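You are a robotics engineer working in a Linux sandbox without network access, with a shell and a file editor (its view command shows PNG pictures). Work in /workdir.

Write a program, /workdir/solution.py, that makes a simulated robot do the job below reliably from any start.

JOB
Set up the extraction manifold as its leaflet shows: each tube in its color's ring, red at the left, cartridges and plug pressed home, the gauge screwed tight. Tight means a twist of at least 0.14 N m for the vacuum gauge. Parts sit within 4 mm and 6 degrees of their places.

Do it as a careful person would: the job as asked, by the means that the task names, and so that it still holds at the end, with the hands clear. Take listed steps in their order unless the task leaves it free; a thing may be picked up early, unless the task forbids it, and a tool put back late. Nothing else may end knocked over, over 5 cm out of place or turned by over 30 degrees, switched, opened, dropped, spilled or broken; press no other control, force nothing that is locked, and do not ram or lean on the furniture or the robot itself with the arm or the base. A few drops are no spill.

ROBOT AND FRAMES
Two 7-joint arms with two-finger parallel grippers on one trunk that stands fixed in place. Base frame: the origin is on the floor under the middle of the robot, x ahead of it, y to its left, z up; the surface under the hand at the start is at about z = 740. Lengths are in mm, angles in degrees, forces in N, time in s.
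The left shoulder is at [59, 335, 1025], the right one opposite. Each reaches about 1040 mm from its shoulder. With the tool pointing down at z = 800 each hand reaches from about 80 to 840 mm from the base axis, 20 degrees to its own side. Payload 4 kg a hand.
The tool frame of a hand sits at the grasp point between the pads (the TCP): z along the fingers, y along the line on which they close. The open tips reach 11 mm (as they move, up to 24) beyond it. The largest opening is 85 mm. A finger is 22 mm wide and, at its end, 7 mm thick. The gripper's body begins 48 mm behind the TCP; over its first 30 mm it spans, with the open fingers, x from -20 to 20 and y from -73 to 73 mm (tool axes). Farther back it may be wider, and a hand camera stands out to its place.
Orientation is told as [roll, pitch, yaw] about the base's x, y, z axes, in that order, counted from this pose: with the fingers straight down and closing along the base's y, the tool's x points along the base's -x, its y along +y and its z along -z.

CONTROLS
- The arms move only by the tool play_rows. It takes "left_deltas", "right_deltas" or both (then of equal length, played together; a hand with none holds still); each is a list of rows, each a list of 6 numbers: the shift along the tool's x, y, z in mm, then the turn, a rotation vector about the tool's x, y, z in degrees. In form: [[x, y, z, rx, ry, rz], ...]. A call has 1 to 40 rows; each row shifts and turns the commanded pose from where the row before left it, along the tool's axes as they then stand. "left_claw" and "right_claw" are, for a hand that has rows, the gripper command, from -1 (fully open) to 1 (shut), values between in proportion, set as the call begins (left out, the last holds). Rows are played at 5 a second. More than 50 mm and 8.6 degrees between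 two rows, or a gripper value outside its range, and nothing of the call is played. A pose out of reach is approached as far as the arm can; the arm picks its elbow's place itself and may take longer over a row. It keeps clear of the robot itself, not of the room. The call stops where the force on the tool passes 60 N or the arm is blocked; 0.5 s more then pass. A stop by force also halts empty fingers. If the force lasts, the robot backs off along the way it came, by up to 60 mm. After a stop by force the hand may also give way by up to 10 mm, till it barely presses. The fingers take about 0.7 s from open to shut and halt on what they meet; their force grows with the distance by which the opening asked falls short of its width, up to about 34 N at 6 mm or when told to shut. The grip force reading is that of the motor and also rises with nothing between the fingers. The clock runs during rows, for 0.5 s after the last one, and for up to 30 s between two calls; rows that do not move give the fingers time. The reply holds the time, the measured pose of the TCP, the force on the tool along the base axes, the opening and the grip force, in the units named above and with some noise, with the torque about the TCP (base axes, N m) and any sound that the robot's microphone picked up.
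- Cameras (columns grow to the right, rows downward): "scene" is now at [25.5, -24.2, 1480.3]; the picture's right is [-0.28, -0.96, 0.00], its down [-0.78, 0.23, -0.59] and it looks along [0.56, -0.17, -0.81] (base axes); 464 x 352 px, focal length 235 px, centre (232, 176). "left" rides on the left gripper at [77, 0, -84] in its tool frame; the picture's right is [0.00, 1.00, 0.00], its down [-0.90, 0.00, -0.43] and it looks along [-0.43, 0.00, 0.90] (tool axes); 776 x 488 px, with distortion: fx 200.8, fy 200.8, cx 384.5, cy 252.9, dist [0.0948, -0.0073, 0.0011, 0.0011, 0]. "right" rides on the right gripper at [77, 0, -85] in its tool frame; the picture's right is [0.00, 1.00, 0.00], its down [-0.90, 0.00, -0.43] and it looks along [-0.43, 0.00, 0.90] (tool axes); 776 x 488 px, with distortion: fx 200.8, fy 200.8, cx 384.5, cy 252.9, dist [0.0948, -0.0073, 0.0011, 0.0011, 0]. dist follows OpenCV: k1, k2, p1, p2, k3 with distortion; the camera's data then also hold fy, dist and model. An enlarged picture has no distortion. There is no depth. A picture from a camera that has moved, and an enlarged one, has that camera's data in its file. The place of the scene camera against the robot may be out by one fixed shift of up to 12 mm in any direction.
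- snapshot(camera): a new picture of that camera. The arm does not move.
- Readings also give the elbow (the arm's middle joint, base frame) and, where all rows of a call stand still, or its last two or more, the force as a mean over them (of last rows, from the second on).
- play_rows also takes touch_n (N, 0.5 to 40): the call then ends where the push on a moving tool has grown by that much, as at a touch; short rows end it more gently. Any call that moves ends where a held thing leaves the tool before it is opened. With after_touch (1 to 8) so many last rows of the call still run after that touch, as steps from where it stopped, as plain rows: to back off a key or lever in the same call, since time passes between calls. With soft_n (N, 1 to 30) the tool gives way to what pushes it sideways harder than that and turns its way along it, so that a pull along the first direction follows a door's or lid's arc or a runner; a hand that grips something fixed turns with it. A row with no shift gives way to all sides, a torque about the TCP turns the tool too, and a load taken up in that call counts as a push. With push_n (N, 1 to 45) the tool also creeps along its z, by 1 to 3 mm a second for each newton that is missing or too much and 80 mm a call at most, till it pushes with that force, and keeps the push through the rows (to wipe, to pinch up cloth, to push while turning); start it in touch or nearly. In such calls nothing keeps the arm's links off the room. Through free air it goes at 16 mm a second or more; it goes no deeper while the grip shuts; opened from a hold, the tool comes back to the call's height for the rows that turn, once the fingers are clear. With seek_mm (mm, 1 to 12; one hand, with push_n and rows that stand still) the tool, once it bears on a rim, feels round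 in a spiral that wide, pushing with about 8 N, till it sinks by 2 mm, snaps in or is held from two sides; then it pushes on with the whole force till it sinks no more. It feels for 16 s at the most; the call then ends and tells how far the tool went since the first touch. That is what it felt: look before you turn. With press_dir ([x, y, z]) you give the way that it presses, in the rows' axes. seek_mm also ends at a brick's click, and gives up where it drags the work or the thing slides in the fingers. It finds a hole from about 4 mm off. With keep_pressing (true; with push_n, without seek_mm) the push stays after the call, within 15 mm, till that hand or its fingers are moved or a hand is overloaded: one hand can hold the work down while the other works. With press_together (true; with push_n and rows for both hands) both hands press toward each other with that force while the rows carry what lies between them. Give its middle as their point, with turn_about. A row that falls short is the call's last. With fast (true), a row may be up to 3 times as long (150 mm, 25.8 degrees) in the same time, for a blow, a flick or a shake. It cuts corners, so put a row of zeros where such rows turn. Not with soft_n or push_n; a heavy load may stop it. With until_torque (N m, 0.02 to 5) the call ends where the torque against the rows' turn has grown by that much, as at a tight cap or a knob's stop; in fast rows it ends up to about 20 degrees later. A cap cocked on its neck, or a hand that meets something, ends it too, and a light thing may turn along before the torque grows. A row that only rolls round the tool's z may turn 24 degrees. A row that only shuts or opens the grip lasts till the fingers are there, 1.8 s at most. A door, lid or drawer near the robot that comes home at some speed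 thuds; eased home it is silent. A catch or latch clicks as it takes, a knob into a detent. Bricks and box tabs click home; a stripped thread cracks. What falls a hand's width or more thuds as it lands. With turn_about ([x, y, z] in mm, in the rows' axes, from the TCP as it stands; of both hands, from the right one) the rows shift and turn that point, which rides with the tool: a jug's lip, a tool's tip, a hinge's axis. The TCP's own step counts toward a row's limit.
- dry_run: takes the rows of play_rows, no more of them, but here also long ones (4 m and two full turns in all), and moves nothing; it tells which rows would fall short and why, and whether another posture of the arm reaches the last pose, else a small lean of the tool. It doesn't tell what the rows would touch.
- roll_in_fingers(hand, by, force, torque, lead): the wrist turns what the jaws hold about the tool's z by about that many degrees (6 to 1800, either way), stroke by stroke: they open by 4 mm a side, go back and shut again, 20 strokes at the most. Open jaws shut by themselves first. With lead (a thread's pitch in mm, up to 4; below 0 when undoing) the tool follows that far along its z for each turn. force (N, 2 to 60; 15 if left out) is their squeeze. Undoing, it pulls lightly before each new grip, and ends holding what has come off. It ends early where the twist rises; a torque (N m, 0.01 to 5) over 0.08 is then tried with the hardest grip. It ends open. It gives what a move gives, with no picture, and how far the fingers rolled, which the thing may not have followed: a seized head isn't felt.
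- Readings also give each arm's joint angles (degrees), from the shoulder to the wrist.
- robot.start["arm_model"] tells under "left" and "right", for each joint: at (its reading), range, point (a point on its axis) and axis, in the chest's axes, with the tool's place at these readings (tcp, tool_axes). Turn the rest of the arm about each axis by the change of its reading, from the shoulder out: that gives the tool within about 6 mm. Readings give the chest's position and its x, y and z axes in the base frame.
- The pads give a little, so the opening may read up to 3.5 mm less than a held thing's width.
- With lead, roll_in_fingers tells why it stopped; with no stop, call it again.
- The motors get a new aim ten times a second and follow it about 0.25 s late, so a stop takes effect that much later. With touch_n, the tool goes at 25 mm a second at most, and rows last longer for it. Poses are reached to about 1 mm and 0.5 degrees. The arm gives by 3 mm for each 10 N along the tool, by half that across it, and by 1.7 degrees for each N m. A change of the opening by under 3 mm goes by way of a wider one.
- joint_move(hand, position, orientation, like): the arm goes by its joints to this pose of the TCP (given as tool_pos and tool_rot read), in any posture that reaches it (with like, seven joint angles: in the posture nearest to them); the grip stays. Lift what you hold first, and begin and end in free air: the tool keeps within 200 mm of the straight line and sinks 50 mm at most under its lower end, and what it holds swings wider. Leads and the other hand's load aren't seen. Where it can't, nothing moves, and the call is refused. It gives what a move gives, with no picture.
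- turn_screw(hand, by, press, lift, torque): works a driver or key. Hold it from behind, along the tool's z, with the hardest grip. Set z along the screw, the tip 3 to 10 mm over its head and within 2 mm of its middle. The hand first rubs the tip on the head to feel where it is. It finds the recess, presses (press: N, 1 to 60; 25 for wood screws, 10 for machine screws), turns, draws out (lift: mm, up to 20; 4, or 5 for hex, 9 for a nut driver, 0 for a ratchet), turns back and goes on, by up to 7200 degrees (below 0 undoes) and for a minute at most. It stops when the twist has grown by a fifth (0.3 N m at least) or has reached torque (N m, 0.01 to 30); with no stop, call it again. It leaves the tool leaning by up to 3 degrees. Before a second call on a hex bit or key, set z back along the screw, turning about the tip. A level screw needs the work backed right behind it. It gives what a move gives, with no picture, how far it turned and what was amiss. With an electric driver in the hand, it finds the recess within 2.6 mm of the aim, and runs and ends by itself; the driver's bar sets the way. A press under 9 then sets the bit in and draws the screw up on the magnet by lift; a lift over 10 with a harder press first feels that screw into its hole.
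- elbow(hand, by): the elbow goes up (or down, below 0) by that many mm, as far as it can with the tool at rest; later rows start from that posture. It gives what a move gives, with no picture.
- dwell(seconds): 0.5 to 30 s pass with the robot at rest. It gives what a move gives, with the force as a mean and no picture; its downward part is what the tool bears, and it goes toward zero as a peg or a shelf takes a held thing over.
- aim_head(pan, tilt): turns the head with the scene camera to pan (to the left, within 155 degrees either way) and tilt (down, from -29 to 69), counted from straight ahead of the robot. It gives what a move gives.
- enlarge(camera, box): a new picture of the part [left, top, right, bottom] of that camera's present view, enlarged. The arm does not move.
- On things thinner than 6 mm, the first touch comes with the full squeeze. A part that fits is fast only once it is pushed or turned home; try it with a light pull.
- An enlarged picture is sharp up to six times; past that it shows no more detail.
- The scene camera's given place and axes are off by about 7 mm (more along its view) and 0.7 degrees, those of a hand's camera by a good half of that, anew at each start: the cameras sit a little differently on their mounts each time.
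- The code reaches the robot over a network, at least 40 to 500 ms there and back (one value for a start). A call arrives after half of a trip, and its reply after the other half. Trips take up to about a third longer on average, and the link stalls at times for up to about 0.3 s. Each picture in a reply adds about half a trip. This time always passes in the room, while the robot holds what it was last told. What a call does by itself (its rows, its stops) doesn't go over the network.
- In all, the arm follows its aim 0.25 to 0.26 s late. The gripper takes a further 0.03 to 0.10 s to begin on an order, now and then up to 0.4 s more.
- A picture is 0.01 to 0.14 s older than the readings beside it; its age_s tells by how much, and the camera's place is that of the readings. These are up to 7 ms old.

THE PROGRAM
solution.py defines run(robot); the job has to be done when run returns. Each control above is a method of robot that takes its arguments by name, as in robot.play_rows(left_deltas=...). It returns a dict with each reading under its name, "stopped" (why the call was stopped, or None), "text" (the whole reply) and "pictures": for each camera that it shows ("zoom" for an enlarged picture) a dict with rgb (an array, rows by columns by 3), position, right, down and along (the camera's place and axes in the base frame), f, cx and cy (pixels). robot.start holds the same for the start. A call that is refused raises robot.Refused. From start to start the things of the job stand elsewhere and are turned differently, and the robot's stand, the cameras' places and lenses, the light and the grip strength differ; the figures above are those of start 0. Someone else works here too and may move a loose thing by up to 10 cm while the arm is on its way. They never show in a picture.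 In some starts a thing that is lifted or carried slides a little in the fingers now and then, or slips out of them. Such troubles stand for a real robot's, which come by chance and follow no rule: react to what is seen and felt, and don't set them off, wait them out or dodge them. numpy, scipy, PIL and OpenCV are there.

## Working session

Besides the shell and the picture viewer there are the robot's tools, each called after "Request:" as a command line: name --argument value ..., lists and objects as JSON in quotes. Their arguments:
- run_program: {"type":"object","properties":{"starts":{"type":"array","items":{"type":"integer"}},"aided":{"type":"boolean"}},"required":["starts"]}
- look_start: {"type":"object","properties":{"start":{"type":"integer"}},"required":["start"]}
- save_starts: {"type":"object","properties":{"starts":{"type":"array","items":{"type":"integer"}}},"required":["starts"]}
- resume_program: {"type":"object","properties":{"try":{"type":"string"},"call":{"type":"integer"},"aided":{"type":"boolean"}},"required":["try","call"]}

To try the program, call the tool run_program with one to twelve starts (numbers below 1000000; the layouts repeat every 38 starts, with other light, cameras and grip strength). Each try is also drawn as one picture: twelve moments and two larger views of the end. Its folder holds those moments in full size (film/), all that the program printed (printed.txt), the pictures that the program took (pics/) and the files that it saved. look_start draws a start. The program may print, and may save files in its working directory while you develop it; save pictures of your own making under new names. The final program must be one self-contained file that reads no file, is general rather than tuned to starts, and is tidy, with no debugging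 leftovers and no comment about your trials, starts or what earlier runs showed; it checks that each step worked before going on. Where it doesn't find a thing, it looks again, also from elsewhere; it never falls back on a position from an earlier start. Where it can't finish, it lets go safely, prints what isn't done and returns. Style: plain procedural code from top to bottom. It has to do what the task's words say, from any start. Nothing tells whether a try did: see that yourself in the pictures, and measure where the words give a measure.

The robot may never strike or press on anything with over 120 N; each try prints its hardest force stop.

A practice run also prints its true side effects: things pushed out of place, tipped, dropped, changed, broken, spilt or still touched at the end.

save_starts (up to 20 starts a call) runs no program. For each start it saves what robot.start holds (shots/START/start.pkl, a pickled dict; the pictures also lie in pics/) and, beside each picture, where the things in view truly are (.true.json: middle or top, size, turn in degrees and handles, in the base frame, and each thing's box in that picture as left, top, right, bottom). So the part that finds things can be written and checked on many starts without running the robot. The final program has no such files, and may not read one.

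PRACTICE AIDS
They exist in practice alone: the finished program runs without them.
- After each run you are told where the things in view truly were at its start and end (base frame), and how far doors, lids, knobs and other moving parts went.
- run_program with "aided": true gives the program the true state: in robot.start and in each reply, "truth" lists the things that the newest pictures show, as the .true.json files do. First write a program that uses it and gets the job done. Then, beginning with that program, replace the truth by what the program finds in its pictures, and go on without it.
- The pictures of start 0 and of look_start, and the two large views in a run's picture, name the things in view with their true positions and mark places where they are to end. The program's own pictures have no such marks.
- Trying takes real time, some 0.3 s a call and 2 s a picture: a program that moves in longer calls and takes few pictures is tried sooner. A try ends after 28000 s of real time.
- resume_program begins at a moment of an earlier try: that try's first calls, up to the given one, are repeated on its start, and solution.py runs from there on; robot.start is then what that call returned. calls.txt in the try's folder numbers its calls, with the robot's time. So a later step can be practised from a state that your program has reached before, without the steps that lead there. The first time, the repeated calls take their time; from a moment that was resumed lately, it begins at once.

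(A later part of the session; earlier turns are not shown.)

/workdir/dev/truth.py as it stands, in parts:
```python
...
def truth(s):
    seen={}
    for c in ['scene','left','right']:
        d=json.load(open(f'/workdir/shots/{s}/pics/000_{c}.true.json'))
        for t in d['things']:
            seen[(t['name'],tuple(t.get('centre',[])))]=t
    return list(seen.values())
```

```bash
cd /workdir; cat src/30_vision.py src/40_arm.py
```

```text
# ---------------------------------------------------------------- seeing

def shade_maps(rgb):
    """One map for each shade, white-balanced on the greys, scaled so that a clear edge is a step of about 1."""
    image = cv2.GaussianBlur(rgb.astype(np.float32), (0, 0), 0.8) + 10
    for spread in (0.3, 0.12):
        tints = (image / image.mean(2, keepdims=True))[::4, ::4]
        greys = tints[np.ptp(tints, axis=2) < spread]
        if len(greys) > 100:
            image /= np.median(greys, axis=0)
    light = image.mean(2)
    chroma = (image - light[..., None]) / (light[..., None] + 25)
    maps = []
    for rgb in HUES.values():
        hue = unit(np.array(rgb) - np.mean(rgb))
        maps.append(np.maximum(chroma @ hue - 1.5 * np.abs(chroma @ np.cross(hue, unit(np.ones(3)))), 0) / 0.15)
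    return np.array([*maps, np.log(light) / 0.2, -np.log(light) / 0.2], np.float32)


def new_view(hand, picture):
    camera = shift(*picture["position"])
    camera[:3, :3] = Rotation.from_matrix(np.array([picture[k] for k in ("right", "down", "along")]).T).as_matrix()
    return {"hand": hand, "camera": camera, "f": picture["f"], "centre": np.array([picture["cx"], picture["cy"]]) - 0.5,
            "maps": shade_maps(picture["rgb"]), "spots": {}}


def camera_of(view):
    return view["camera"] @ state["mount"][view["hand"]]


def project(view, points):
    """Pixels of points, their depth, and whether they are in the picture."""
    local = (points - spot(camera_of(view))) @ camera_of(view)[:3, :3]
    depth = np.maximum(local[..., 2], 1)
    pixels = local[..., :2] / depth[..., None] * view["f"] + view["centre"]
    inside = (depth > 30) & (pixels > 3).all(-1) & (pixels < np.array(view["maps"].shape[:0:-1]) - 4).all(-1)
    return pixels, depth, inside


def trace(outline, pose, view):
    """An outline as a view would show it: points, pixels, pixel normals, pixels per mm, and two masks."""
    x, y, z, radius, angle, spun, upright = outline.T[:7]
    eye = spot(np.linalg.inv(pose) @ camera_of(view))[..., None, :]
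    angle = angle + spun * np.arctan2(eye[..., 1] - y, eye[..., 0] - x)
    radial = np.stack([np.cos(angle), np.sin(angle), 0 * angle], -1)
    local = outline[:, :3] + radius[:, None] * radial
    out, face, back = (outline[:, k, None] * radial + outline[:, k + 1, None] * UP for k in (7, 9, 11))
    sight = unit(eye - local)
    across = np.cross(np.where(upright[:, None] > 0, UP, np.cross(UP, radial)), sight)
    facing = (dot(face, sight) > outline[:, 13]) & (dot(back, sight) <= 0) & (norm(across) > 0.3)
    across = across * np.sign(dot(across, out))[..., None] @ np.swapaxes(pose[..., :3, :3], -1, -2)
    points = carry(pose, local)
    pixels, depth, inside = project(view, points)
    return points, pixels, unit(across @ camera_of(view)[:3, :2]), view["f"] / depth, facing, facing & inside


def rough_match(outline, poses, view, reach=2.5):
    """For each pose, the share of the outline that lies within `reach` of a fitting edge, and the share in view."""
    _, pixels, normals, scale, facing, shown = trace(outline, poses, view)
    ends = np.rint(pixels + np.multiply.outer([-reach, reach], normals * scale[..., None])).astype(int)
    height, width = view["maps"].shape[1:]
    inner, outer = view["maps"][outline[:, 14].astype(int), ends[..., 1].clip(0, height - 1), ends[..., 0].clip(0, width - 1)]
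    count = np.maximum(facing.sum(-1), 1)
    return (np.clip(inner - outer, -0.5, 1) * shown).sum(-1) / count, shown.sum(-1) / count


def find_edges(outline, pose, view, reach):
    """The edges of the picture that lie within `reach` mm of an outline."""
    points, pixels, normals, scale, facing, shown = trace(outline, pose, view)
    pixels, normals, shade = pixels[shown], normals[shown], outline[shown, 14]
    span = np.maximum(reach * scale[shown], 2.5)
    offsets = span[:, None] * np.linspace(-1, 1, 21)

    def level(gap):
        at = pixels[:, None] + (offsets + gap)[..., None] * normals[:, None]
        return map_coordinates(view["maps"], [shade[:, None] + 0 * offsets, at[..., 1], at[..., 0]], order=1, mode="nearest")

    gap = np.clip(0.5 * scale[shown], 1.2, 2.5)[:, None]
    fall = level(-gap) - level(gap)
    crests = fall[:, 1:-1] * (fall[:, 1:-1] >= np.maximum(fall[:, :-2], fall[:, 2:]))
    best = (np.sqrt(np.maximum(crests, 0)) * np.exp(-0.7 * np.linspace(-0.9, 0.9, 19) ** 2)).argmax(1) + 1
    before, peak, after = (fall[np.arange(len(best)), best + k] for k in (-1, 0, 1))
    fine = np.clip(0.5 * (before - after) / np.minimum(before - 2 * peak + after, -1e-6), -1, 1)
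    offset = (best + fine - 10) / 10 * span
    return {"local": carry(np.linalg.inv(pose), points[shown]), "pixels": pixels + offset[:, None] * normals,
            "normals": normals, "weight": np.clip(peak / 0.6, 0, 1) * (peak >= np.maximum(before, after)),
            "shown": shown, "miss": offset / np.maximum(scale[shown], 1.0), "share": shown.sum() / max(facing.sum(), 1)}


def match(kind, pose, views):
    """How well the views bear out this pose (0 to 1), and in how many views' worth the thing is."""
    edges = [find_edges(KINDS[kind]["outline"], pose, view, 2.0) for view in views]
    hits = sum(e["share"] * (e["weight"] * np.exp(-(e["miss"] / 1.2) ** 2)).mean() for e in edges if e["share"])
    seen = sum(e["share"] for e in edges)
    return hits / max(seen, 0.4), seen


def edge_equations(edges, pose, pivot, view, reach):
    """Weighted pixel errors of the edges, and how they change as the thing moves about `pivot` or the camera moves."""
    camera = camera_of(view)
    points = carry(pose, edges["local"])
    pixels, depth, _ = project(view, points)
    error = dot(edges["pixels"] - pixels, edges["normals"])
    slant = -dot(edges["normals"], pixels - view["centre"]) / view["f"]
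    pull = np.c_[edges["normals"], slant] * (view["f"] / depth)[:, None] @ camera[:3, :3].T
    noise = np.maximum(0.25 * view["f"] / depth, 0.5)
    weight = edges["weight"] / noise / np.sqrt(1 + (error / (0.8 * reach * noise)) ** 2) ** 1.5
    by_thing, by_camera = (np.c_[pull @ axes[:3, :3], np.radians(np.cross(points - spot(axes), pull)) @ axes[:3, :3]]
                           for axes in (pivot, camera))
    return error * weight, by_thing * weight[:, None], -by_camera * weight[:, None]


def fit(kind, pose, views, freedom, reaches=(4, 2.5, 1.5, 1), axes=np.eye(4)):
    """Moves a pose onto the views' edges. `freedom` is the doubt in mm and degrees along and about `axes`."""
    pivot = shift(*spot(pose, z=KINDS[kind].get("length", 0) * 0.65) - spot(axes)) @ axes
    rest, step = np.linalg.inv(pivot) @ pose, np.zeros(6)
    stiffness = np.diag(1 / np.square(freedom))
    for reach in reaches:
        found = [(find_edges(KINDS[kind]["outline"], pose, view, reach), view) for view in views]
        for _ in range(3):
            parts = [edge_equations(e, pose, pivot @ shift(*step[:3]), view, reach) for e, view in found]
            errors, slopes = (np.concatenate([part[k] for part in parts]) for k in (0, 1))
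            step += np.linalg.solve(slopes.T @ slopes + stiffness, slopes.T @ errors - stiffness @ step)
            pose = pivot @ nudge(step) @ rest
    return pose


def spot_map(view, shade, size):
    """How much each pixel looks like the middle of a patch of this shade and size."""
    if (shade, size) not in view["spots"]:
        sigma = size * view["f"] / (spot(view["camera"])[2] - TABLE - 20)
        image = cv2.resize(view["maps"][SHADES.index(shade)], None, fx=0.5, fy=0.5, interpolation=cv2.INTER_AREA)
        view["spots"][shade, size] = (cv2.GaussianBlur(image, (0, 0), sigma / 2)
                                      - cv2.GaussianBlur(image, (0, 0), sigma * 1.2))
    return view["spots"][shade, size]


def spot_points(view, shade, size, heights, most):
    """The strongest patches of a view, carried along their rays to these heights: (patches, heights, 3)."""
    image = spot_map(view, shade, size)
    rows, columns = np.nonzero((image >= cv2.dilate(image, np.ones((7, 7)))) & (image > 0.06))
    order = np.argsort(-image[rows, columns])[:most]
    pixels = np.c_[columns, rows][order] * 2 + 0.5
    rays = np.c_[(pixels - view["centre"]) / view["f"], np.ones(len(pixels))] @ camera_of(view)[:3, :3].T
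    rays = rays[rays[:, 2] < -0.2]
    eye = spot(camera_of(view))
    return eye + rays[:, None] * ((np.asarray(heights) - eye[2]) / rays[:, 2:])[..., None]


def on_bench(points):
    ahead = carry(np.linalg.inv(state["leaflet"]), points)
    return (points[..., 0] > 240) & (np.abs(points[..., 1] + 120) < 560) & ((ahead[..., 2] > 2) | (ahead[..., 1] > 210))


def distinct(poses, scores, most, apart):
    """The best poses, no two of which put the origin and the tips of their axes within `apart`."""
    tips = carry(poses, np.vstack([np.zeros(3), 50 * np.eye(3)]))
    picked, scores = [], scores.copy()
    while len(picked) < most and len(scores) and scores.max() > 0:
        picked.append(scores.argmax())
        scores[norm(tips - tips[picked[-1]]).max(1) < apart] = 0
    return poses[picked]


FLAT = np.array([50, 50, 0.05, 0.02, 0.02, 20])
LOOSE = np.array([50, 50, 50, 30, 30, 30])


def search_flat(kind, view, freedom=FLAT):
    """The best pose in one view for a thing that stands on the table, and how well it matches."""
    outline = KINDS[kind]["outline"]
    poses = []
    for shade, size, anchors in KINDS[kind]["marks"]:
        for anchor in anchors:
            points = spot_points(view, shade, size, [TABLE + anchor[2]], 10)[:, 0]
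            points = points[on_bench(points)][:7]
            poses.append(shift(*points.T)[:, None] @ turn("z", np.arange(0, 360, 3)) @ shift(*-np.array(anchor)))
    poses = np.concatenate(poses).reshape(-1, 4, 4)
    poses = poses[np.argsort(-rough_match(outline[::5], poses, view, 3.5)[0])[:300]]
    fits = [fit(kind, pose, [view], freedom, (6, 4, 2.5, 1.5))
            for pose in distinct(poses, rough_match(outline, poses, view, 3.0)[0], 4, 8)]
    scores = [np.prod(match(kind, pose, [view])) for pose in fits]
    return (fits[np.argmax(scores)], max(scores)) if fits else (None, 0)


def lowest_point(kind, poses):
    solids = np.array(KINDS[kind]["solids"])
    rise = poses[..., 2, 2, None]
    ends = np.minimum(solids[:, 2] * rise, solids[:, 3] * rise) - solids[:, 6] * np.sqrt(1 - np.minimum(rise ** 2, 1))
    return poses[..., 2, 3] + ends.min(-1)


def search_small(kind, views, most):
    """Poses of a small round part in any attitude that several views agree on, the best first, with their match."""
    outline = KINDS[kind]["outline"]
    tilt, heading = np.concatenate([grid([tilt], np.arange(0, 360, step)) for tilt, step in (
        (0, 360), (12, 60), (30, 25), (50, 18), (70, 15), (88, 12), (105, 15), (180, 360))], 1)
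    attitudes = turn("z", heading) @ turn("y", tilt)
    fits = []
    for shade, size, (anchor,) in KINDS[kind]["marks"]:
        points = np.concatenate([spot_points(view, shade, size, TABLE + np.arange(4, 190, 2), 12) for view in views])
        votes = np.zeros(points.shape[:2])
        for view in views:
            pixels, _, inside = project(view, points)
            column, row = np.moveaxis(pixels / 2 - 0.25, -1, 0)
            votes += np.sqrt(np.maximum(map_coordinates(spot_map(view, shade, size), [row, column], order=1), 0)) * inside
        votes *= on_bench(points)
        seeds = shift(*points[np.arange(len(points)), votes.argmax(1)].T)
        for seed in distinct(seeds, votes.max(1), most + 5, 14):
            poses = seed @ attitudes @ shift(*-np.array(anchor))
            poses = poses[lowest_point(kind, poses) > TABLE - 9]
            near = [view for view in views if project(view, spot(seed))[2]]
            scores = sum(rough_match(outline, poses, view, 3.0)[0] for view in near) + np.zeros(len(poses))
            for pose in distinct(poses, scores - 0.15 * len(near), 3, 25):
                pose = fit(kind, pose, near, LOOSE, (5, 3, 2, 1.2))
                score, seen = match(kind, pose, near)
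                if lowest_point(kind, pose) > TABLE - 3 and seen > 1.2:
                    fits.append((score * seen / (seen + 0.5), pose))
    results = []
    for score, pose in sorted(fits, key=lambda item: -item[0]):
        if all(norm(spot(pose, *anchor) - spot(other, *anchor)) > 14 for _, other in results):
            results.append((score, pose))
    return results


def calibrate(views):
    """Finds the large things in every view, then fits their places and the two cameras' mounts together."""
    poses, sightings = {}, []
    for kind in ("tank", "rack", "lid", "holder"):
        found = [(*search_flat(kind, view, FLAT + [0, 0, 8, 0.5, 0.5, 0]), view) for view in views]
        found = [item for item in found if item[1] > 0.25]
        if not found:
            continue
        support = [sum(score for other, score, _ in found if norm(spot(other) - spot(pose)) < 30) + own
                   for pose, own, _ in found]
        best = found[np.argmax(support)][0]
        poses[kind] = shift(*spot(best)[:2], TABLE) @ turn("z", yaw_of(best))
        for pose, _, view in found:
            pose = pose @ turn("z", 180 * (kind == "lid" and pose[:3, 0] @ best[:3, 0] < 0))
            if norm(spot(pose) - spot(best)) < 30 and pose[:3, 0] @ best[:3, 0] > 0.99:
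                sightings.append((kind, view, find_edges(KINDS[kind]["outline"], pose, view, 1.5)))
    names = [*HANDS, *poses]
    stiffness = np.diag(1 / np.r_[np.tile([6, 6, 6, 0.6, 0.6, 0.6], 2), np.tile(FLAT, len(poses))] ** 2)
    for reach in (30, 10, 3, 1.5, 1.5, 1, 1):
        if reach < 3:
            sightings = [(kind, view, find_edges(KINDS[kind]["outline"], poses[kind], view, reach))
                         for kind, view, _ in sightings]
        normal, gain = stiffness.copy(), np.zeros(len(stiffness))
        gain[:12] = -stiffness[:12, :12] @ np.concatenate([step_between(np.eye(4), state["mount"][h]) for h in HANDS])
        for kind, view, edges in sightings:
            errors, by_thing, by_camera = edge_equations(edges, poses[kind], poses[kind], view, reach)
            slopes = np.zeros((len(errors), len(names), 6))
            slopes[:, names.index(kind)], slopes[:, names.index(view["hand"])] = by_thing, by_camera
            slopes = slopes.reshape(len(errors), len(gain))
            normal += slopes.T @ slopes
            gain += slopes.T @ errors
        for name, step in zip(names, np.linalg.solve(normal, gain).reshape(-1, 6)):
            if name in HANDS:
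                state["mount"][name] = state["mount"][name] @ nudge(step)
            else:
                poses[name] = shift(*spot(poses[name], *step[:3])[:2], TABLE) @ turn("z", yaw_of(poses[name]) + step[5])
    return poses

# ---------------------------------------------------------------- the arms

JOINT_SIGNS = {"left": np.array([-1, 1, 1, 1, 1, 1, 1]), "right": np.array([1, 1, -1, 1, -1, 1, -1])}


def chain(hand, joints):
    """Tool pose, wrist and elbow for joint readings."""
    arm = state["arm"][hand]
    q = np.moveaxis(np.asarray(joints, float) * JOINT_SIGNS[hand], -1, 0)
    elbow = shift(*arm["shoulder"]) @ turn("z", q[0]) @ turn("y", q[1]) @ turn("z", q[2]) @ shift(z=arm["upper"])
    wrist = elbow @ turn("y", q[3]) @ turn("z", q[4]) @ shift(z=arm["fore"])
    tool = wrist @ turn("y", q[5]) @ turn("z", q[6] + arm["roll"]) @ shift(z=arm["hand"])
    return tool, spot(wrist), spot(elbow)


def learn_arms(start):
    state["arm"] = {}
    for hand in HANDS:
        model = start["arm_model"][hand]
        points = np.array(model["point"]) @ np.array(start["chest axes"]) + start["chest position"]
        arm = state["arm"][hand] = {
            "shoulder": points[1], "upper": norm(points[3] - points[1]), "fore": norm(points[5] - points[3]),
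            "hand": norm(np.array(model["tcp"]) - model["point"][5]), "range": np.array(model["range"]), "roll": 0.0}
        arm["roll"] = yaw_of(np.linalg.inv(chain(hand, start[hand + "_joint angles"])[0]) @ tool_pose(hand))


def postures(hand, tools):
    """Joint readings for tool poses, for several elbow places and both wrist bends, with a cost for each."""
    arm = state["arm"][hand]
    side = 1 if hand == "left" else -1
    swing, bend = grid([-30, -15, 0, 15, 30, 45, 60], [1, -1])
    reach = spot(tools, z=-arm["hand"]) - arm["shoulder"]
    span, ahead = norm(reach), unit(reach)
    a, b = arm["upper"], arm["fore"]
    foot = np.clip((a * a - b * b + span * span) / (2 * span), -a, a)
    top = unit(UP - ahead * ahead[:, 2:])
    out = (np.cos(np.radians(swing))[:, None] * top[:, None]
           + side * np.sin(np.radians(swing))[:, None] * np.cross(top, ahead)[:, None])
    upper = ahead[:, None] * foot[:, None, None] + out * np.sqrt(a * a - foot * foot)[:, None, None]
    frame = along(np.zeros(3), unit(upper))
    fore = np.einsum("nkji,nkj->nki", frame[..., :3, :3], unit(reach[:, None] - upper))
    frame = frame @ along(np.zeros(3), fore)
    rest = np.swapaxes(frame, -1, -2)[..., :3, :3] @ (tools @ turn("z", -arm["roll"]))[:, None, :3, :3]
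    q = np.degrees(np.stack([
        np.arctan2(upper[..., 1], upper[..., 0]), np.arccos(np.clip(upper[..., 2] / a, -1, 1)),
        np.arctan2(fore[..., 1], fore[..., 0]), np.arccos(np.clip(fore[..., 2], -1, 1)),
        np.arctan2(bend * rest[..., 1, 2], bend * rest[..., 0, 2]), bend * np.arccos(np.clip(rest[..., 2, 2], -1, 1)),
        np.arctan2(bend * rest[..., 2, 1], -bend * rest[..., 2, 0])], -1)) * JOINT_SIGNS[hand]
    room = np.minimum(q - arm["range"][:, 0], arm["range"][:, 1] - q)
    room[..., 3] = np.minimum(q[..., 3] - 12, room[..., 3])
    room[..., 5] = np.minimum(np.abs(q[..., 5]) - 5, room[..., 5])
    room[..., [4, 6]] -= 6
    cost = (np.clip(1 - room / 25, 0, None) ** 2).sum(-1) * 3 + ((swing - 10) / 40) ** 2
    cost += (q[..., 0] / 90) ** 4 + (q[..., 2] / 110) ** 4 + 0.5 * (bend < 0)
    return q, np.where((room.min(-1) > 6) & (upper[..., 2] > 60), cost, np.inf)


def solve_arm(hand, stations):
    """The best posture for each run of tool poses (runs, stations, 4, 4): joints at each station, and cost."""
    runs, count = stations.shape[:2]
    q, cost = postures(hand, stations.reshape(-1, 4, 4))
    q, cost = q.reshape(runs, count, -1, 7), cost.reshape(runs, count, -1).max(1)
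    if count > 1:
        cost[np.abs(np.diff(q, axis=1)).max((1, 3)) > 50] = np.inf
    best = cost.argmin(1)
    return q[np.arange(runs), :, best], cost[np.arange(runs), best]
```

```bash
cd /workdir; for f in dev/vlib.py dev/v1.py dev/v2.py dev/v3.py dev/xlib.py dev/survey_prog.py dev/truth.py dev/mont.py dev/crop.py; do echo "#### $f"; cat $f; done
```

```text
#### dev/vlib.py
import sys,glob,json,pickle,time
sys.path.insert(0,'/workdir')
from dev.truth import truth
from PIL import Image
for f in sorted(glob.glob('/workdir/src/*.py')): exec(compile(open(f).read(),f,'exec'))
np.set_printoptions(suppress=True,precision=2,linewidth=200)
def loadview(f,hand):
    d=json.load(open(f[:-4]+'.json')); d['rgb']=np.array(Image.open(f).convert('RGB')); v=new_view(hand,d); v['rgb']=d['rgb']; v['file']=f; return v
def survey_views(s): return [loadview(f,'right' if i<4 else 'left') for i,f in enumerate(sorted(glob.glob('/workdir/data/s%d/*.png'%s)))]
def reset():
    state['mount']={h:np.eye(4) for h in HANDS}; state['leaflet']=shift(900,0,TABLE)@turn('y',-58)
NAMES={'tank':'tank','rack':'rack','lid':'lid','holder':'holder','cartridge':'cartridge','plug':'plug','gauge':'gauge',**{c+' tube':c+' coll' for c in RING_COLOURS}}
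def true_of(s,kind): return [t for t in truth(s) if NAMES[kind] in t['name']]
def overlay(view,items,scale=1):
    im=cv2.resize(view['rgb'],None,fx=scale,fy=scale,interpolation=cv2.INTER_CUBIC)
    for kind,pose in items:
        _,px,_,_,_,sh=trace(KINDS[kind]['outline'],pose,view)
        for u in px[sh]: cv2.circle(im,tuple(np.round(((u+.5)*scale-.5)*16).astype(int)),16,(255,0,255),-1,cv2.LINE_AA,4)
    return im
STARTS=[3,6,8,12,15,17,22,26,27,30]
#### dev/v1.py
exec(open('/workdir/dev/vlib.py').read())
out={}
for s in STARTS:
    reset(); V=survey_views(s); t=time.time(); P=calibrate(V); out[s]=(dict(state['mount']),P)
    print(s,'%.1fs'%(time.time()-t),*[step_between(np.eye(4),state['mount'][h]) for h in HANDS])
    line=''
    for k,p in P.items():
        T=true_of(s,k)[0]; c=spot(p,27 if k=='tank' else 0); m=180 if k=='lid' else 360
        line+=' %s %s %.1f m%.2f/%.1f'%(k,(c[:2]-T['centre'][:2]).round(1),(yaw_of(p)-T['yaw']+m/2)%m-m/2,*match(k,p,V))
    print('  ',line)
pickle.dump(out,open('data/cal.pkl','wb'))
#### dev/v2.py
exec(open('/workdir/dev/vlib.py').read())
s=int(sys.argv[1]); reset(); V=survey_views(s); m,P=pickle.load(open('data/cal.pkl','rb'))[s]; state['mount']=m
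for k in P:
    for v in V[:3]:
        e=find_edges(KINDS[k]['outline'],P[k],v,2.0)
        if e['share']>.5: print(k,'share %.2f'%e['share'],'w',np.percentile(e['weight'],[10,50,90]),'miss',np.percentile(e['miss'],[10,30,50,70,90]))
Image.fromarray(overlay(V[int(sys.argv[2])],P.items(),2)).save('pics/a.png')
#### dev/v3.py
exec(open('/workdir/dev/vlib.py').read())
import re
def dims_fit(scenes, dims, free_mount, freedom, rounds=(2.5,2,1.5,1.5,1,1)):
    """scenes: list of (views, mounts, [[kind,pose],..])"""
    for reach in rounds:
        base={k:KINDS[k]['outline'].copy() for k in KINDS}; der={}
        for d in dims:
            setattr(D,d,getattr(D,d)+.01); rebuild(); der[d]={k:KINDS[k]['outline'].copy() for k in KINDS}; setattr(D,d,getattr(D,d)-.01)
        rebuild(); nd=len(dims); H=np.eye(nd)/4; g=np.zeros(nd); back=[]; res=[]
        for V,m,items in scenes:
            state['mount']=m; n=12+6*len(items); A=np.zeros((n+nd,n+nd)); b=np.zeros(n+nd)
            A[np.arange(n),np.arange(n)]=1/np.r_[np.tile([6,6,6,.6,.6,.6] if free_mount else [1e-3]*6,2),np.tile(freedom,len(items))]**2
            for i,(k,p) in enumerate(items):
                for v in V:
                    e=find_edges(base[k],p,v,reach)
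                    if e['share']<.3: continue
                    er,bt,bc=edge_equations(e,p,shift(*spot(p)),v,reach); J=np.zeros((len(er),n+nd)); h=HANDS.index(v['hand'])
                    J[:,6*h:6*h+6]=bc; J[:,12+6*i:18+6*i]=bt; X=trace(base[k],p,v)[0]
                    for j,d in enumerate(dims):
                        if der[d][k].shape==base[k].shape and np.any(der[d][k]!=base[k]): J[:,n+j]=dot(bt[:,:3],(trace(der[d][k],p,v)[0]-X)[e['shown']])/.01
                    A+=J.T@J; b+=J.T@er; res+=list(np.abs(e['miss'][e['weight']>.8]))
            Ai=np.linalg.inv(A[:n,:n]); H+=A[n:,n:]-A[n:,:n]@Ai@A[:n,n:]; g+=b[n:]-A[n:,:n]@Ai@b[:n]; back.append((Ai,A[:n,n:],b[:n]))
        x=np.linalg.solve(H,g)
        for d,dx in zip(dims,x): setattr(D,d,getattr(D,d)+dx)
        for (V,m,items),(Ai,B,b) in zip(scenes,back):
            y=(Ai@(b-B@x)).reshape(-1,6)
            for h,st in zip(HANDS,y): m[h]=m[h]@nudge(st)
            for it,st in zip(items,y[2:]): it[1]=shift(*spot(it[1]))@nudge(st)@shift(*-spot(it[1]))@it[1]
        rebuild()
    print('median miss',np.median(res)); print('; '.join('%s=%.2f(%.2f)'%(d,getattr(D,d),s) for d,s in zip(dims,np.sqrt(np.diag(np.linalg.inv(H))))))
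def save_dims(dims):
    s=open('src/20_models.py').read(); i=s.index('class D:'); t=s[i:]
    for d in dims: t=re.sub(r'\b%s=-?[\d.]+'%d,'%s=%.1f'%(d,getattr(D,d)),t)
    open('src/20_models.py','w').write(s[:i]+t)
if __name__=='__main__':
    C=pickle.load(open('data/cal.pkl','rb')); scenes=[]
    for s in STARTS:
        reset(); scenes.append((survey_views(s),C[s][0],[[k,p] for k,p in C[s][1].items() if abs((yaw_of(p)-true_of(s,k)[0]['yaw']+90)%180-90)<2 and norm(spot(p)[:2]-true_of(s,k)[0]['centre'][:2])<30]))
    dims='tank_l tank_w tank_li tank_wi rim_z brass_r brass_z brass_ri brass_zi port_x port_y block_l block_w block_z base_l0 base_l1 base_w base_z0 ring_z ring_ro ring_ri lport_r lport_r0 lport_z1 lport_z0 lid_l lid_w lid_z1 lid_z0 sock_r sock_z sock_x sock_x2 sock_r2 sock_z2 sock_dy ssock_x ssock_x2 ssock_r2 ssock_z2 ssock_r ssock_z ssock_y hold_w hold_l hold_z'.split()
    dims_fit(scenes,dims,True,FLAT)
    if len(sys.argv)>1: save_dims(dims)
#### dev/xlib.py

CMD = {}
LOG = open('log.txt', 'w')
def log(*a): print(*a, file=LOG, flush=True)
np.set_printoptions(suppress=True, precision=2, linewidth=200)
def note(reply):
    state["reading"] = reply
    return reply
def tool_pose(hand):
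    pose = shift(*state["reading"][hand + "_tool_pos"])
    pose[:3, :3] = Rotation.from_euler("xyz", state["reading"][hand + "_tool_rot"], degrees=True).as_matrix()
    return pose @ FINGERS_DOWN
def aim(eye, target, yaw):
    eye = np.array(eye, float)
    sight = unit(np.array(target, float) - eye)
    pose = nudge(np.r_[eye, Rotation.align_vectors([sight], [-UP])[0].as_rotvec(degrees=True)])
    return pose @ turn("z", yaw) @ FINGERS_DOWN @ turn("y", 8) @ shift(-77, 0, 85)
def swing(hand, pose, joints):
    rpy = Rotation.from_matrix((pose @ FINGERS_DOWN)[:3, :3]).as_euler("xyz", degrees=True)
    return note(state["robot"].joint_move(hand=hand, position=spot(pose).tolist(), orientation=rpy.tolist(), like=joints.tolist()))
PARK = {"left": shift(330, 480, 1080) @ turn("z", 150) @ FINGERS_DOWN, "right": shift(330, -600, 1080) @ turn("z", -170) @ FINGERS_DOWN}
def rep(tag, h, T=None):
    r = state['reading']
    log(tag, h, 't%.1f' % r['t'], 'p', np.array(r[h + '_tool_pos']), 'err', None if T is None else step_between(T, tool_pose(h)).round(1), 'F', r.get(h + '_mean force', r[h + '_force']), 'M', r[h + '_torque'], 'w', r[h + '_gripper_width'], r[h + '_grasp_force'], (r['stopped'] or '')[:60], [l for l in r['text'].split('\n') if 'sound' in l or 'heard' in l])
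def go(h, *Ts):
    q, c = solve_arm(h, np.array(Ts)[None])
    swing(h, Ts[0], q[0, 0]); CMD[h] = Ts[0]; rep('go c%.1f' % c[0], h, Ts[0])
def cost(h, *Ts): return solve_arm(h, np.array(Ts)[None])[1][0]
def line(h, T, speed=30, claw=None, tag='line', **kw):
    a = CMD.get(h, tool_pose(h)); st = step_between(a, T)
    n = int(max(1, np.ceil(norm(st[:3]) / speed), np.ceil(norm(st[3:]) / 6)))
    P = [a @ nudge(st * k / n) for k in range(n + 1)]
    if claw is not None: kw[h + '_claw'] = claw
    note(state['robot'].play_rows(**{h + '_deltas': [step_between(u, v).tolist() for u, v in zip(P, P[1:])]}, **kw)); rep(tag, h, T)
    CMD[h] = tool_pose(h) if state['reading']['stopped'] or 'push_n' in kw or 'soft_n' in kw else T
def rows(h, rr, claw=None, tag='rows', **kw):
    if claw is not None: kw[h + '_claw'] = claw
    note(state['robot'].play_rows(**{h + '_deltas': [list(map(float, r)) for r in rr]}, **kw)); rep(tag, h)
    if np.any(rr) or 'push_n' in kw: CMD[h] = tool_pose(h)
Z = [0] * 6
def grip(h, w): rows(h, [Z], claw=float(np.clip((42.3 - w) / 43, -1, 1)) if w > 0 else 1.0, tag='grip')
def up(T, dz): return shift(z=dz) @ T
def down(p, yaw): return shift(*p) @ turn('z', yaw) @ FINGERS_DOWN
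def pic(h, box=(235, 150, 535, 339)): return state['robot'].enlarge(camera=h, box=list(box))
def begin(robot):
    state["robot"] = robot; note(robot.start); learn_arms(robot.start)

def best(h, f, opts): return min(opts, key=lambda o: sum(cost(h, *run) for run in f(o)))
def grasp(p, az, pitch, depth):
    """hand leans toward heading az+180 for positive pitch; camera on the upper side"""
    return shift(*p) @ turn('z', az) @ turn('y', -pitch) @ turn('z', 180) @ FINGERS_DOWN @ shift(z=depth - 24)
def dirn(h): return (tool_pose(h)[:3, :3].T @ -UP).tolist()
def vert(h, dz, n=1): return [[*(np.array(dirn(h)) * -dz / n), 0, 0, 0]] * n
def go(h, *Ts):
    q, c = solve_arm(h, np.array(Ts)[None]); q = q[0, 0]
    q0 = np.array(state['reading'][h + '_joint angles'])
    try: swing(h, Ts[0], q)
    except state['robot'].Refused as e:
        log('REFUSED', q0, q, c)
        for k in range(1, 6):
            qq = q0 + (q - q0) * k / 5; T = chain(h, qq)[0] if k < 5 else Ts[0]
            try: swing(h, T, qq); log('hop ok', k, spot(T), np.array(state['reading'][h + '_joint angles']) - qq)
            except state['robot'].Refused as e:
                log('hop refused', k, spot(T), qq); CMD.pop(h, None); line(h, T); log(state['reading'][h + '_joint angles'])
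    CMD[h] = Ts[0]; rep('go c%.1f' % c[0], h, Ts[0])
#### dev/survey_prog.py
SURVEY = {"right": [((450, -380, 1160), (590, -400), -30), ((450, -30, 1160), (570, -90), -90), ((620, -200, 1160), (570, -150), -180), ((550, -490, 1140), (560, -370), 90)],
          "left": [((420, -90, 1160), (500, -60), 90), ((520, 150, 1160), (680, 140), 30), ((620, 10, 1160), (560, 20), 180), ((630, 290, 1120), (660, 130), -90)]}
def run(robot):
    begin(robot)
    go('left', PARK['left'])
    for h in ('right', 'left'):
        for eye, target, yaw in SURVEY[h]:
            go(h, aim(eye, (*target, 760), yaw))
            robot.enlarge(camera=h, box=[175, 33, 595, 297])
        if h == 'right': go(h, PARK[h])
#### dev/truth.py
import json
def truth(s):
    seen={}
    for c in ['scene','left','right']:
        d=json.load(open(f'/workdir/shots/{s}/pics/000_{c}.true.json'))
        for t in d['things']:
            seen[(t['name'],tuple(t.get('centre',[])))]=t
    return list(seen.values())
#### dev/mont.py
import sys
from PIL import Image, ImageDraw
def mont(files, out, cols=3, rot=0, size=None):
    ims=[Image.open(f).convert('RGB').rotate(rot) for f in files]
    if size: ims=[i.resize((size,int(i.height*size/i.width)),Image.LANCZOS) for i in ims]
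    W=max(i.width for i in ims); H=max(i.height for i in ims)
    rows=(len(ims)+cols-1)//cols
    im=Image.new('RGB',(W*cols,H*rows))
    for k,i in enumerate(ims):
        ImageDraw.Draw(i).text((3,3),'/'.join(files[k].split('/')[-3::2]),fill=(255,255,0))
        im.paste(i,((k%cols)*W,(k//cols)*H))
    im.save(out)
if __name__=='__main__':
    out,cols,rot,size=sys.argv[1],int(sys.argv[2]),int(sys.argv[3]),int(sys.argv[4])
    mont(sys.argv[5:],out,cols,rot,size or None)
#### dev/crop.py
import sys,glob,json,numpy as np,cv2
from PIL import Image
def crop(f,P,rad,size=250):
    d=json.load(open(f[:-4]+'.json')); R=np.array([d['right'],d['down'],d['along']]); q=R@(np.array(P,float)-d['position'])
    u=q[:2]/q[2]*d['f']+[d['cx'],d['cy']]; r=rad*d['f']/q[2]
    return np.array(Image.open(f).convert('RGB').transform((size,size),Image.EXTENT,(u[0]-r,u[1]-r,u[0]+r,u[1]+r),Image.BICUBIC))
if __name__=='__main__':
    rows=[]
    L=[(6,(633,133,753),65),(15,(707,101,768),60),(30,(692,149,753),45),(17,(747,101,760),35),(26,(713,235,758),35),(27,(586,97,782),60),(22,(691,-32,753),60)]
    for k in (5,6,7):
        rows.append(np.hstack([crop(sorted(glob.glob('data/s%d/*.png'%s))[k],P,r) for s,P,r in L]))
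    Image.fromarray(np.vstack(rows)).save('pics/a.png')
```

```bash
cd /workdir; python dev/mont.py pics/a.png 2 0 0 data/s15/*.png; python -c "
from dev.truth import truth
for t in truth(15): print(t)
"; ls data/x01*
```

```text
{'name': 'glass manifold tank', 'centre': [571.0, -68.0, 788.0], 'size': [262.0, 86.0, 97.0], 'yaw': -87.0, 'tilt': 0, 'foot_top_z': [740.0, 837.0], 'box': [341, 243, 496, 309]}
{'name': 'tube rack', 'centre': [611.0, -337.0, 780.0], 'size': [183.0, 57.0, 80.0], 'yaw': -11.0, 'tilt': 0, 'foot_top_z': [740.0, 820.0], 'box': [260, 240, 304, 316]}
{'name': 'manifold lid', 'centre': [722.0, -12.0, 767.0], 'size': [200.0, 74.0, 54.0], 'yaw': 87.0, 'tilt': 0, 'foot_top_z': [740.0, 794.0], 'box': [389, 306, 461, 339]}
{'name': 'red collection tube', 'centre': [655.0, 198.0, 782.0], 'size': [16.0, 16.0, 75.0], 'yaw': -90.0, 'tilt': 0, 'foot_top_z': [745.0, 820.0], 'box': [533, 302, 561, 326]}
{'name': 'yellow collection tube', 'centre': [567.0, 198.0, 782.0], 'size': [16.0, 16.0, 75.0], 'yaw': -90.0, 'tilt': 0, 'foot_top_z': [745.0, 820.0], 'box': [545, 265, 578, 287]}
{'name': 'green collection tube', 'centre': [699.0, 198.0, 782.0], 'size': [16.0, 16.0, 75.0], 'yaw': -90.0, 'tilt': 0, 'foot_top_z': [745.0, 820.0], 'box': [526, 317, 553, 343]}
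{'name': 'blue collection tube', 'centre': [611.0, 198.0, 782.0], 'size': [16.0, 16.0, 75.0], 'yaw': -90.0, 'tilt': 0, 'foot_top_z': [745.0, 820.0], 'box': [538, 284, 569, 307]}
{'name': 'extraction cartridge', 'centre': [406.0, 103.0, 749.0], 'size': [22.0, 22.0, 75.0], 'yaw': -27.0, 'tilt': 87, 'foot_top_z': [736.0, 762.0], 'box': [492, 164, 533, 193]}
{'name': 'extraction cartridge', 'centre': [613.0, 151.0, 782.0], 'size': [22.0, 22.0, 75.0], 'yaw': -90.0, 'tilt': 3, 'foot_top_z': [744.0, 821.0], 'box': [513, 284, 541, 309]}
{'name': 'extraction cartridge', 'centre': [657.0, 152.0, 782.0], 'size': [22.0, 22.0, 75.0], 'yaw': -90.0, 'tilt': 3, 'foot_top_z': [744.0, 821.0], 'box': [509, 301, 535, 327]}
{'name': 'extraction cartridge', 'centre': [707.0, 101.0, 768.0], 'size': [22.0, 22.0, 75.0], 'yaw': -24.0, 'tilt': 53, 'foot_top_z': [734.0, 802.0]}
{'name': 'vacuum gauge', 'centre': [751.0, 244.0, 758.0], 'size': [40.0, 40.0, 36.0], 'yaw': -76.0, 'tilt': 0, 'foot_top_z': [740.0, 776.0], 'box': [532, 327, 558, 348]}
{'name': 'vent plug', 'centre': [754.0, 122.0, 754.0], 'size': [16.0, 16.0, 29.0], 'yaw': -78.0, 'tilt': 0, 'foot_top_z': [740.0, 769.0]}
{'name': 'parts holder', 'centre': [659.0, 174.0, 756.0], 'size': [88.0, 224.0, 32.0], 'yaw': -90.0, 'tilt': 0, 'foot_top_z': [740.0, 772.0], 'box': [491, 253, 561, 339]}
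data/x010:

data/x013:
130_zoom.json
130_zoom.png
137_zoom.json
137_zoom.png
154_zoom.json
154_zoom.png
159_zoom.json
159_zoom.png
163_zoom.json
163_zoom.png
167_zoom.json
167_zoom.png
169_zoom.json
169_zoom.png
171_zoom.json
171_zoom.png

data/x014:
147_zoom.json
147_zoom.png
152_zoom.json
152_zoom.png
156_zoom.json
156_zoom.png
160_zoom.json
160_zoom.png
162_zoom.json
162_zoom.png
164_zoom.json
164_zoom.png
173_zoom.json
173_zoom.png

data/x015:
172_zoom.json
172_zoom.png
191_zoom.json
191_zoom.png
210_zoom.json
210_zoom.png
228_zoom.json
228_zoom.png
233_zoom.json
233_zoom.png
243_zoom.json
243_zoom.png
246_zoom.json
246_zoom.png

data/x016:
261_zoom.json
261_zoom.png
301_zoom.json
301_zoom.png
304_zoom.json
304_zoom.png
```

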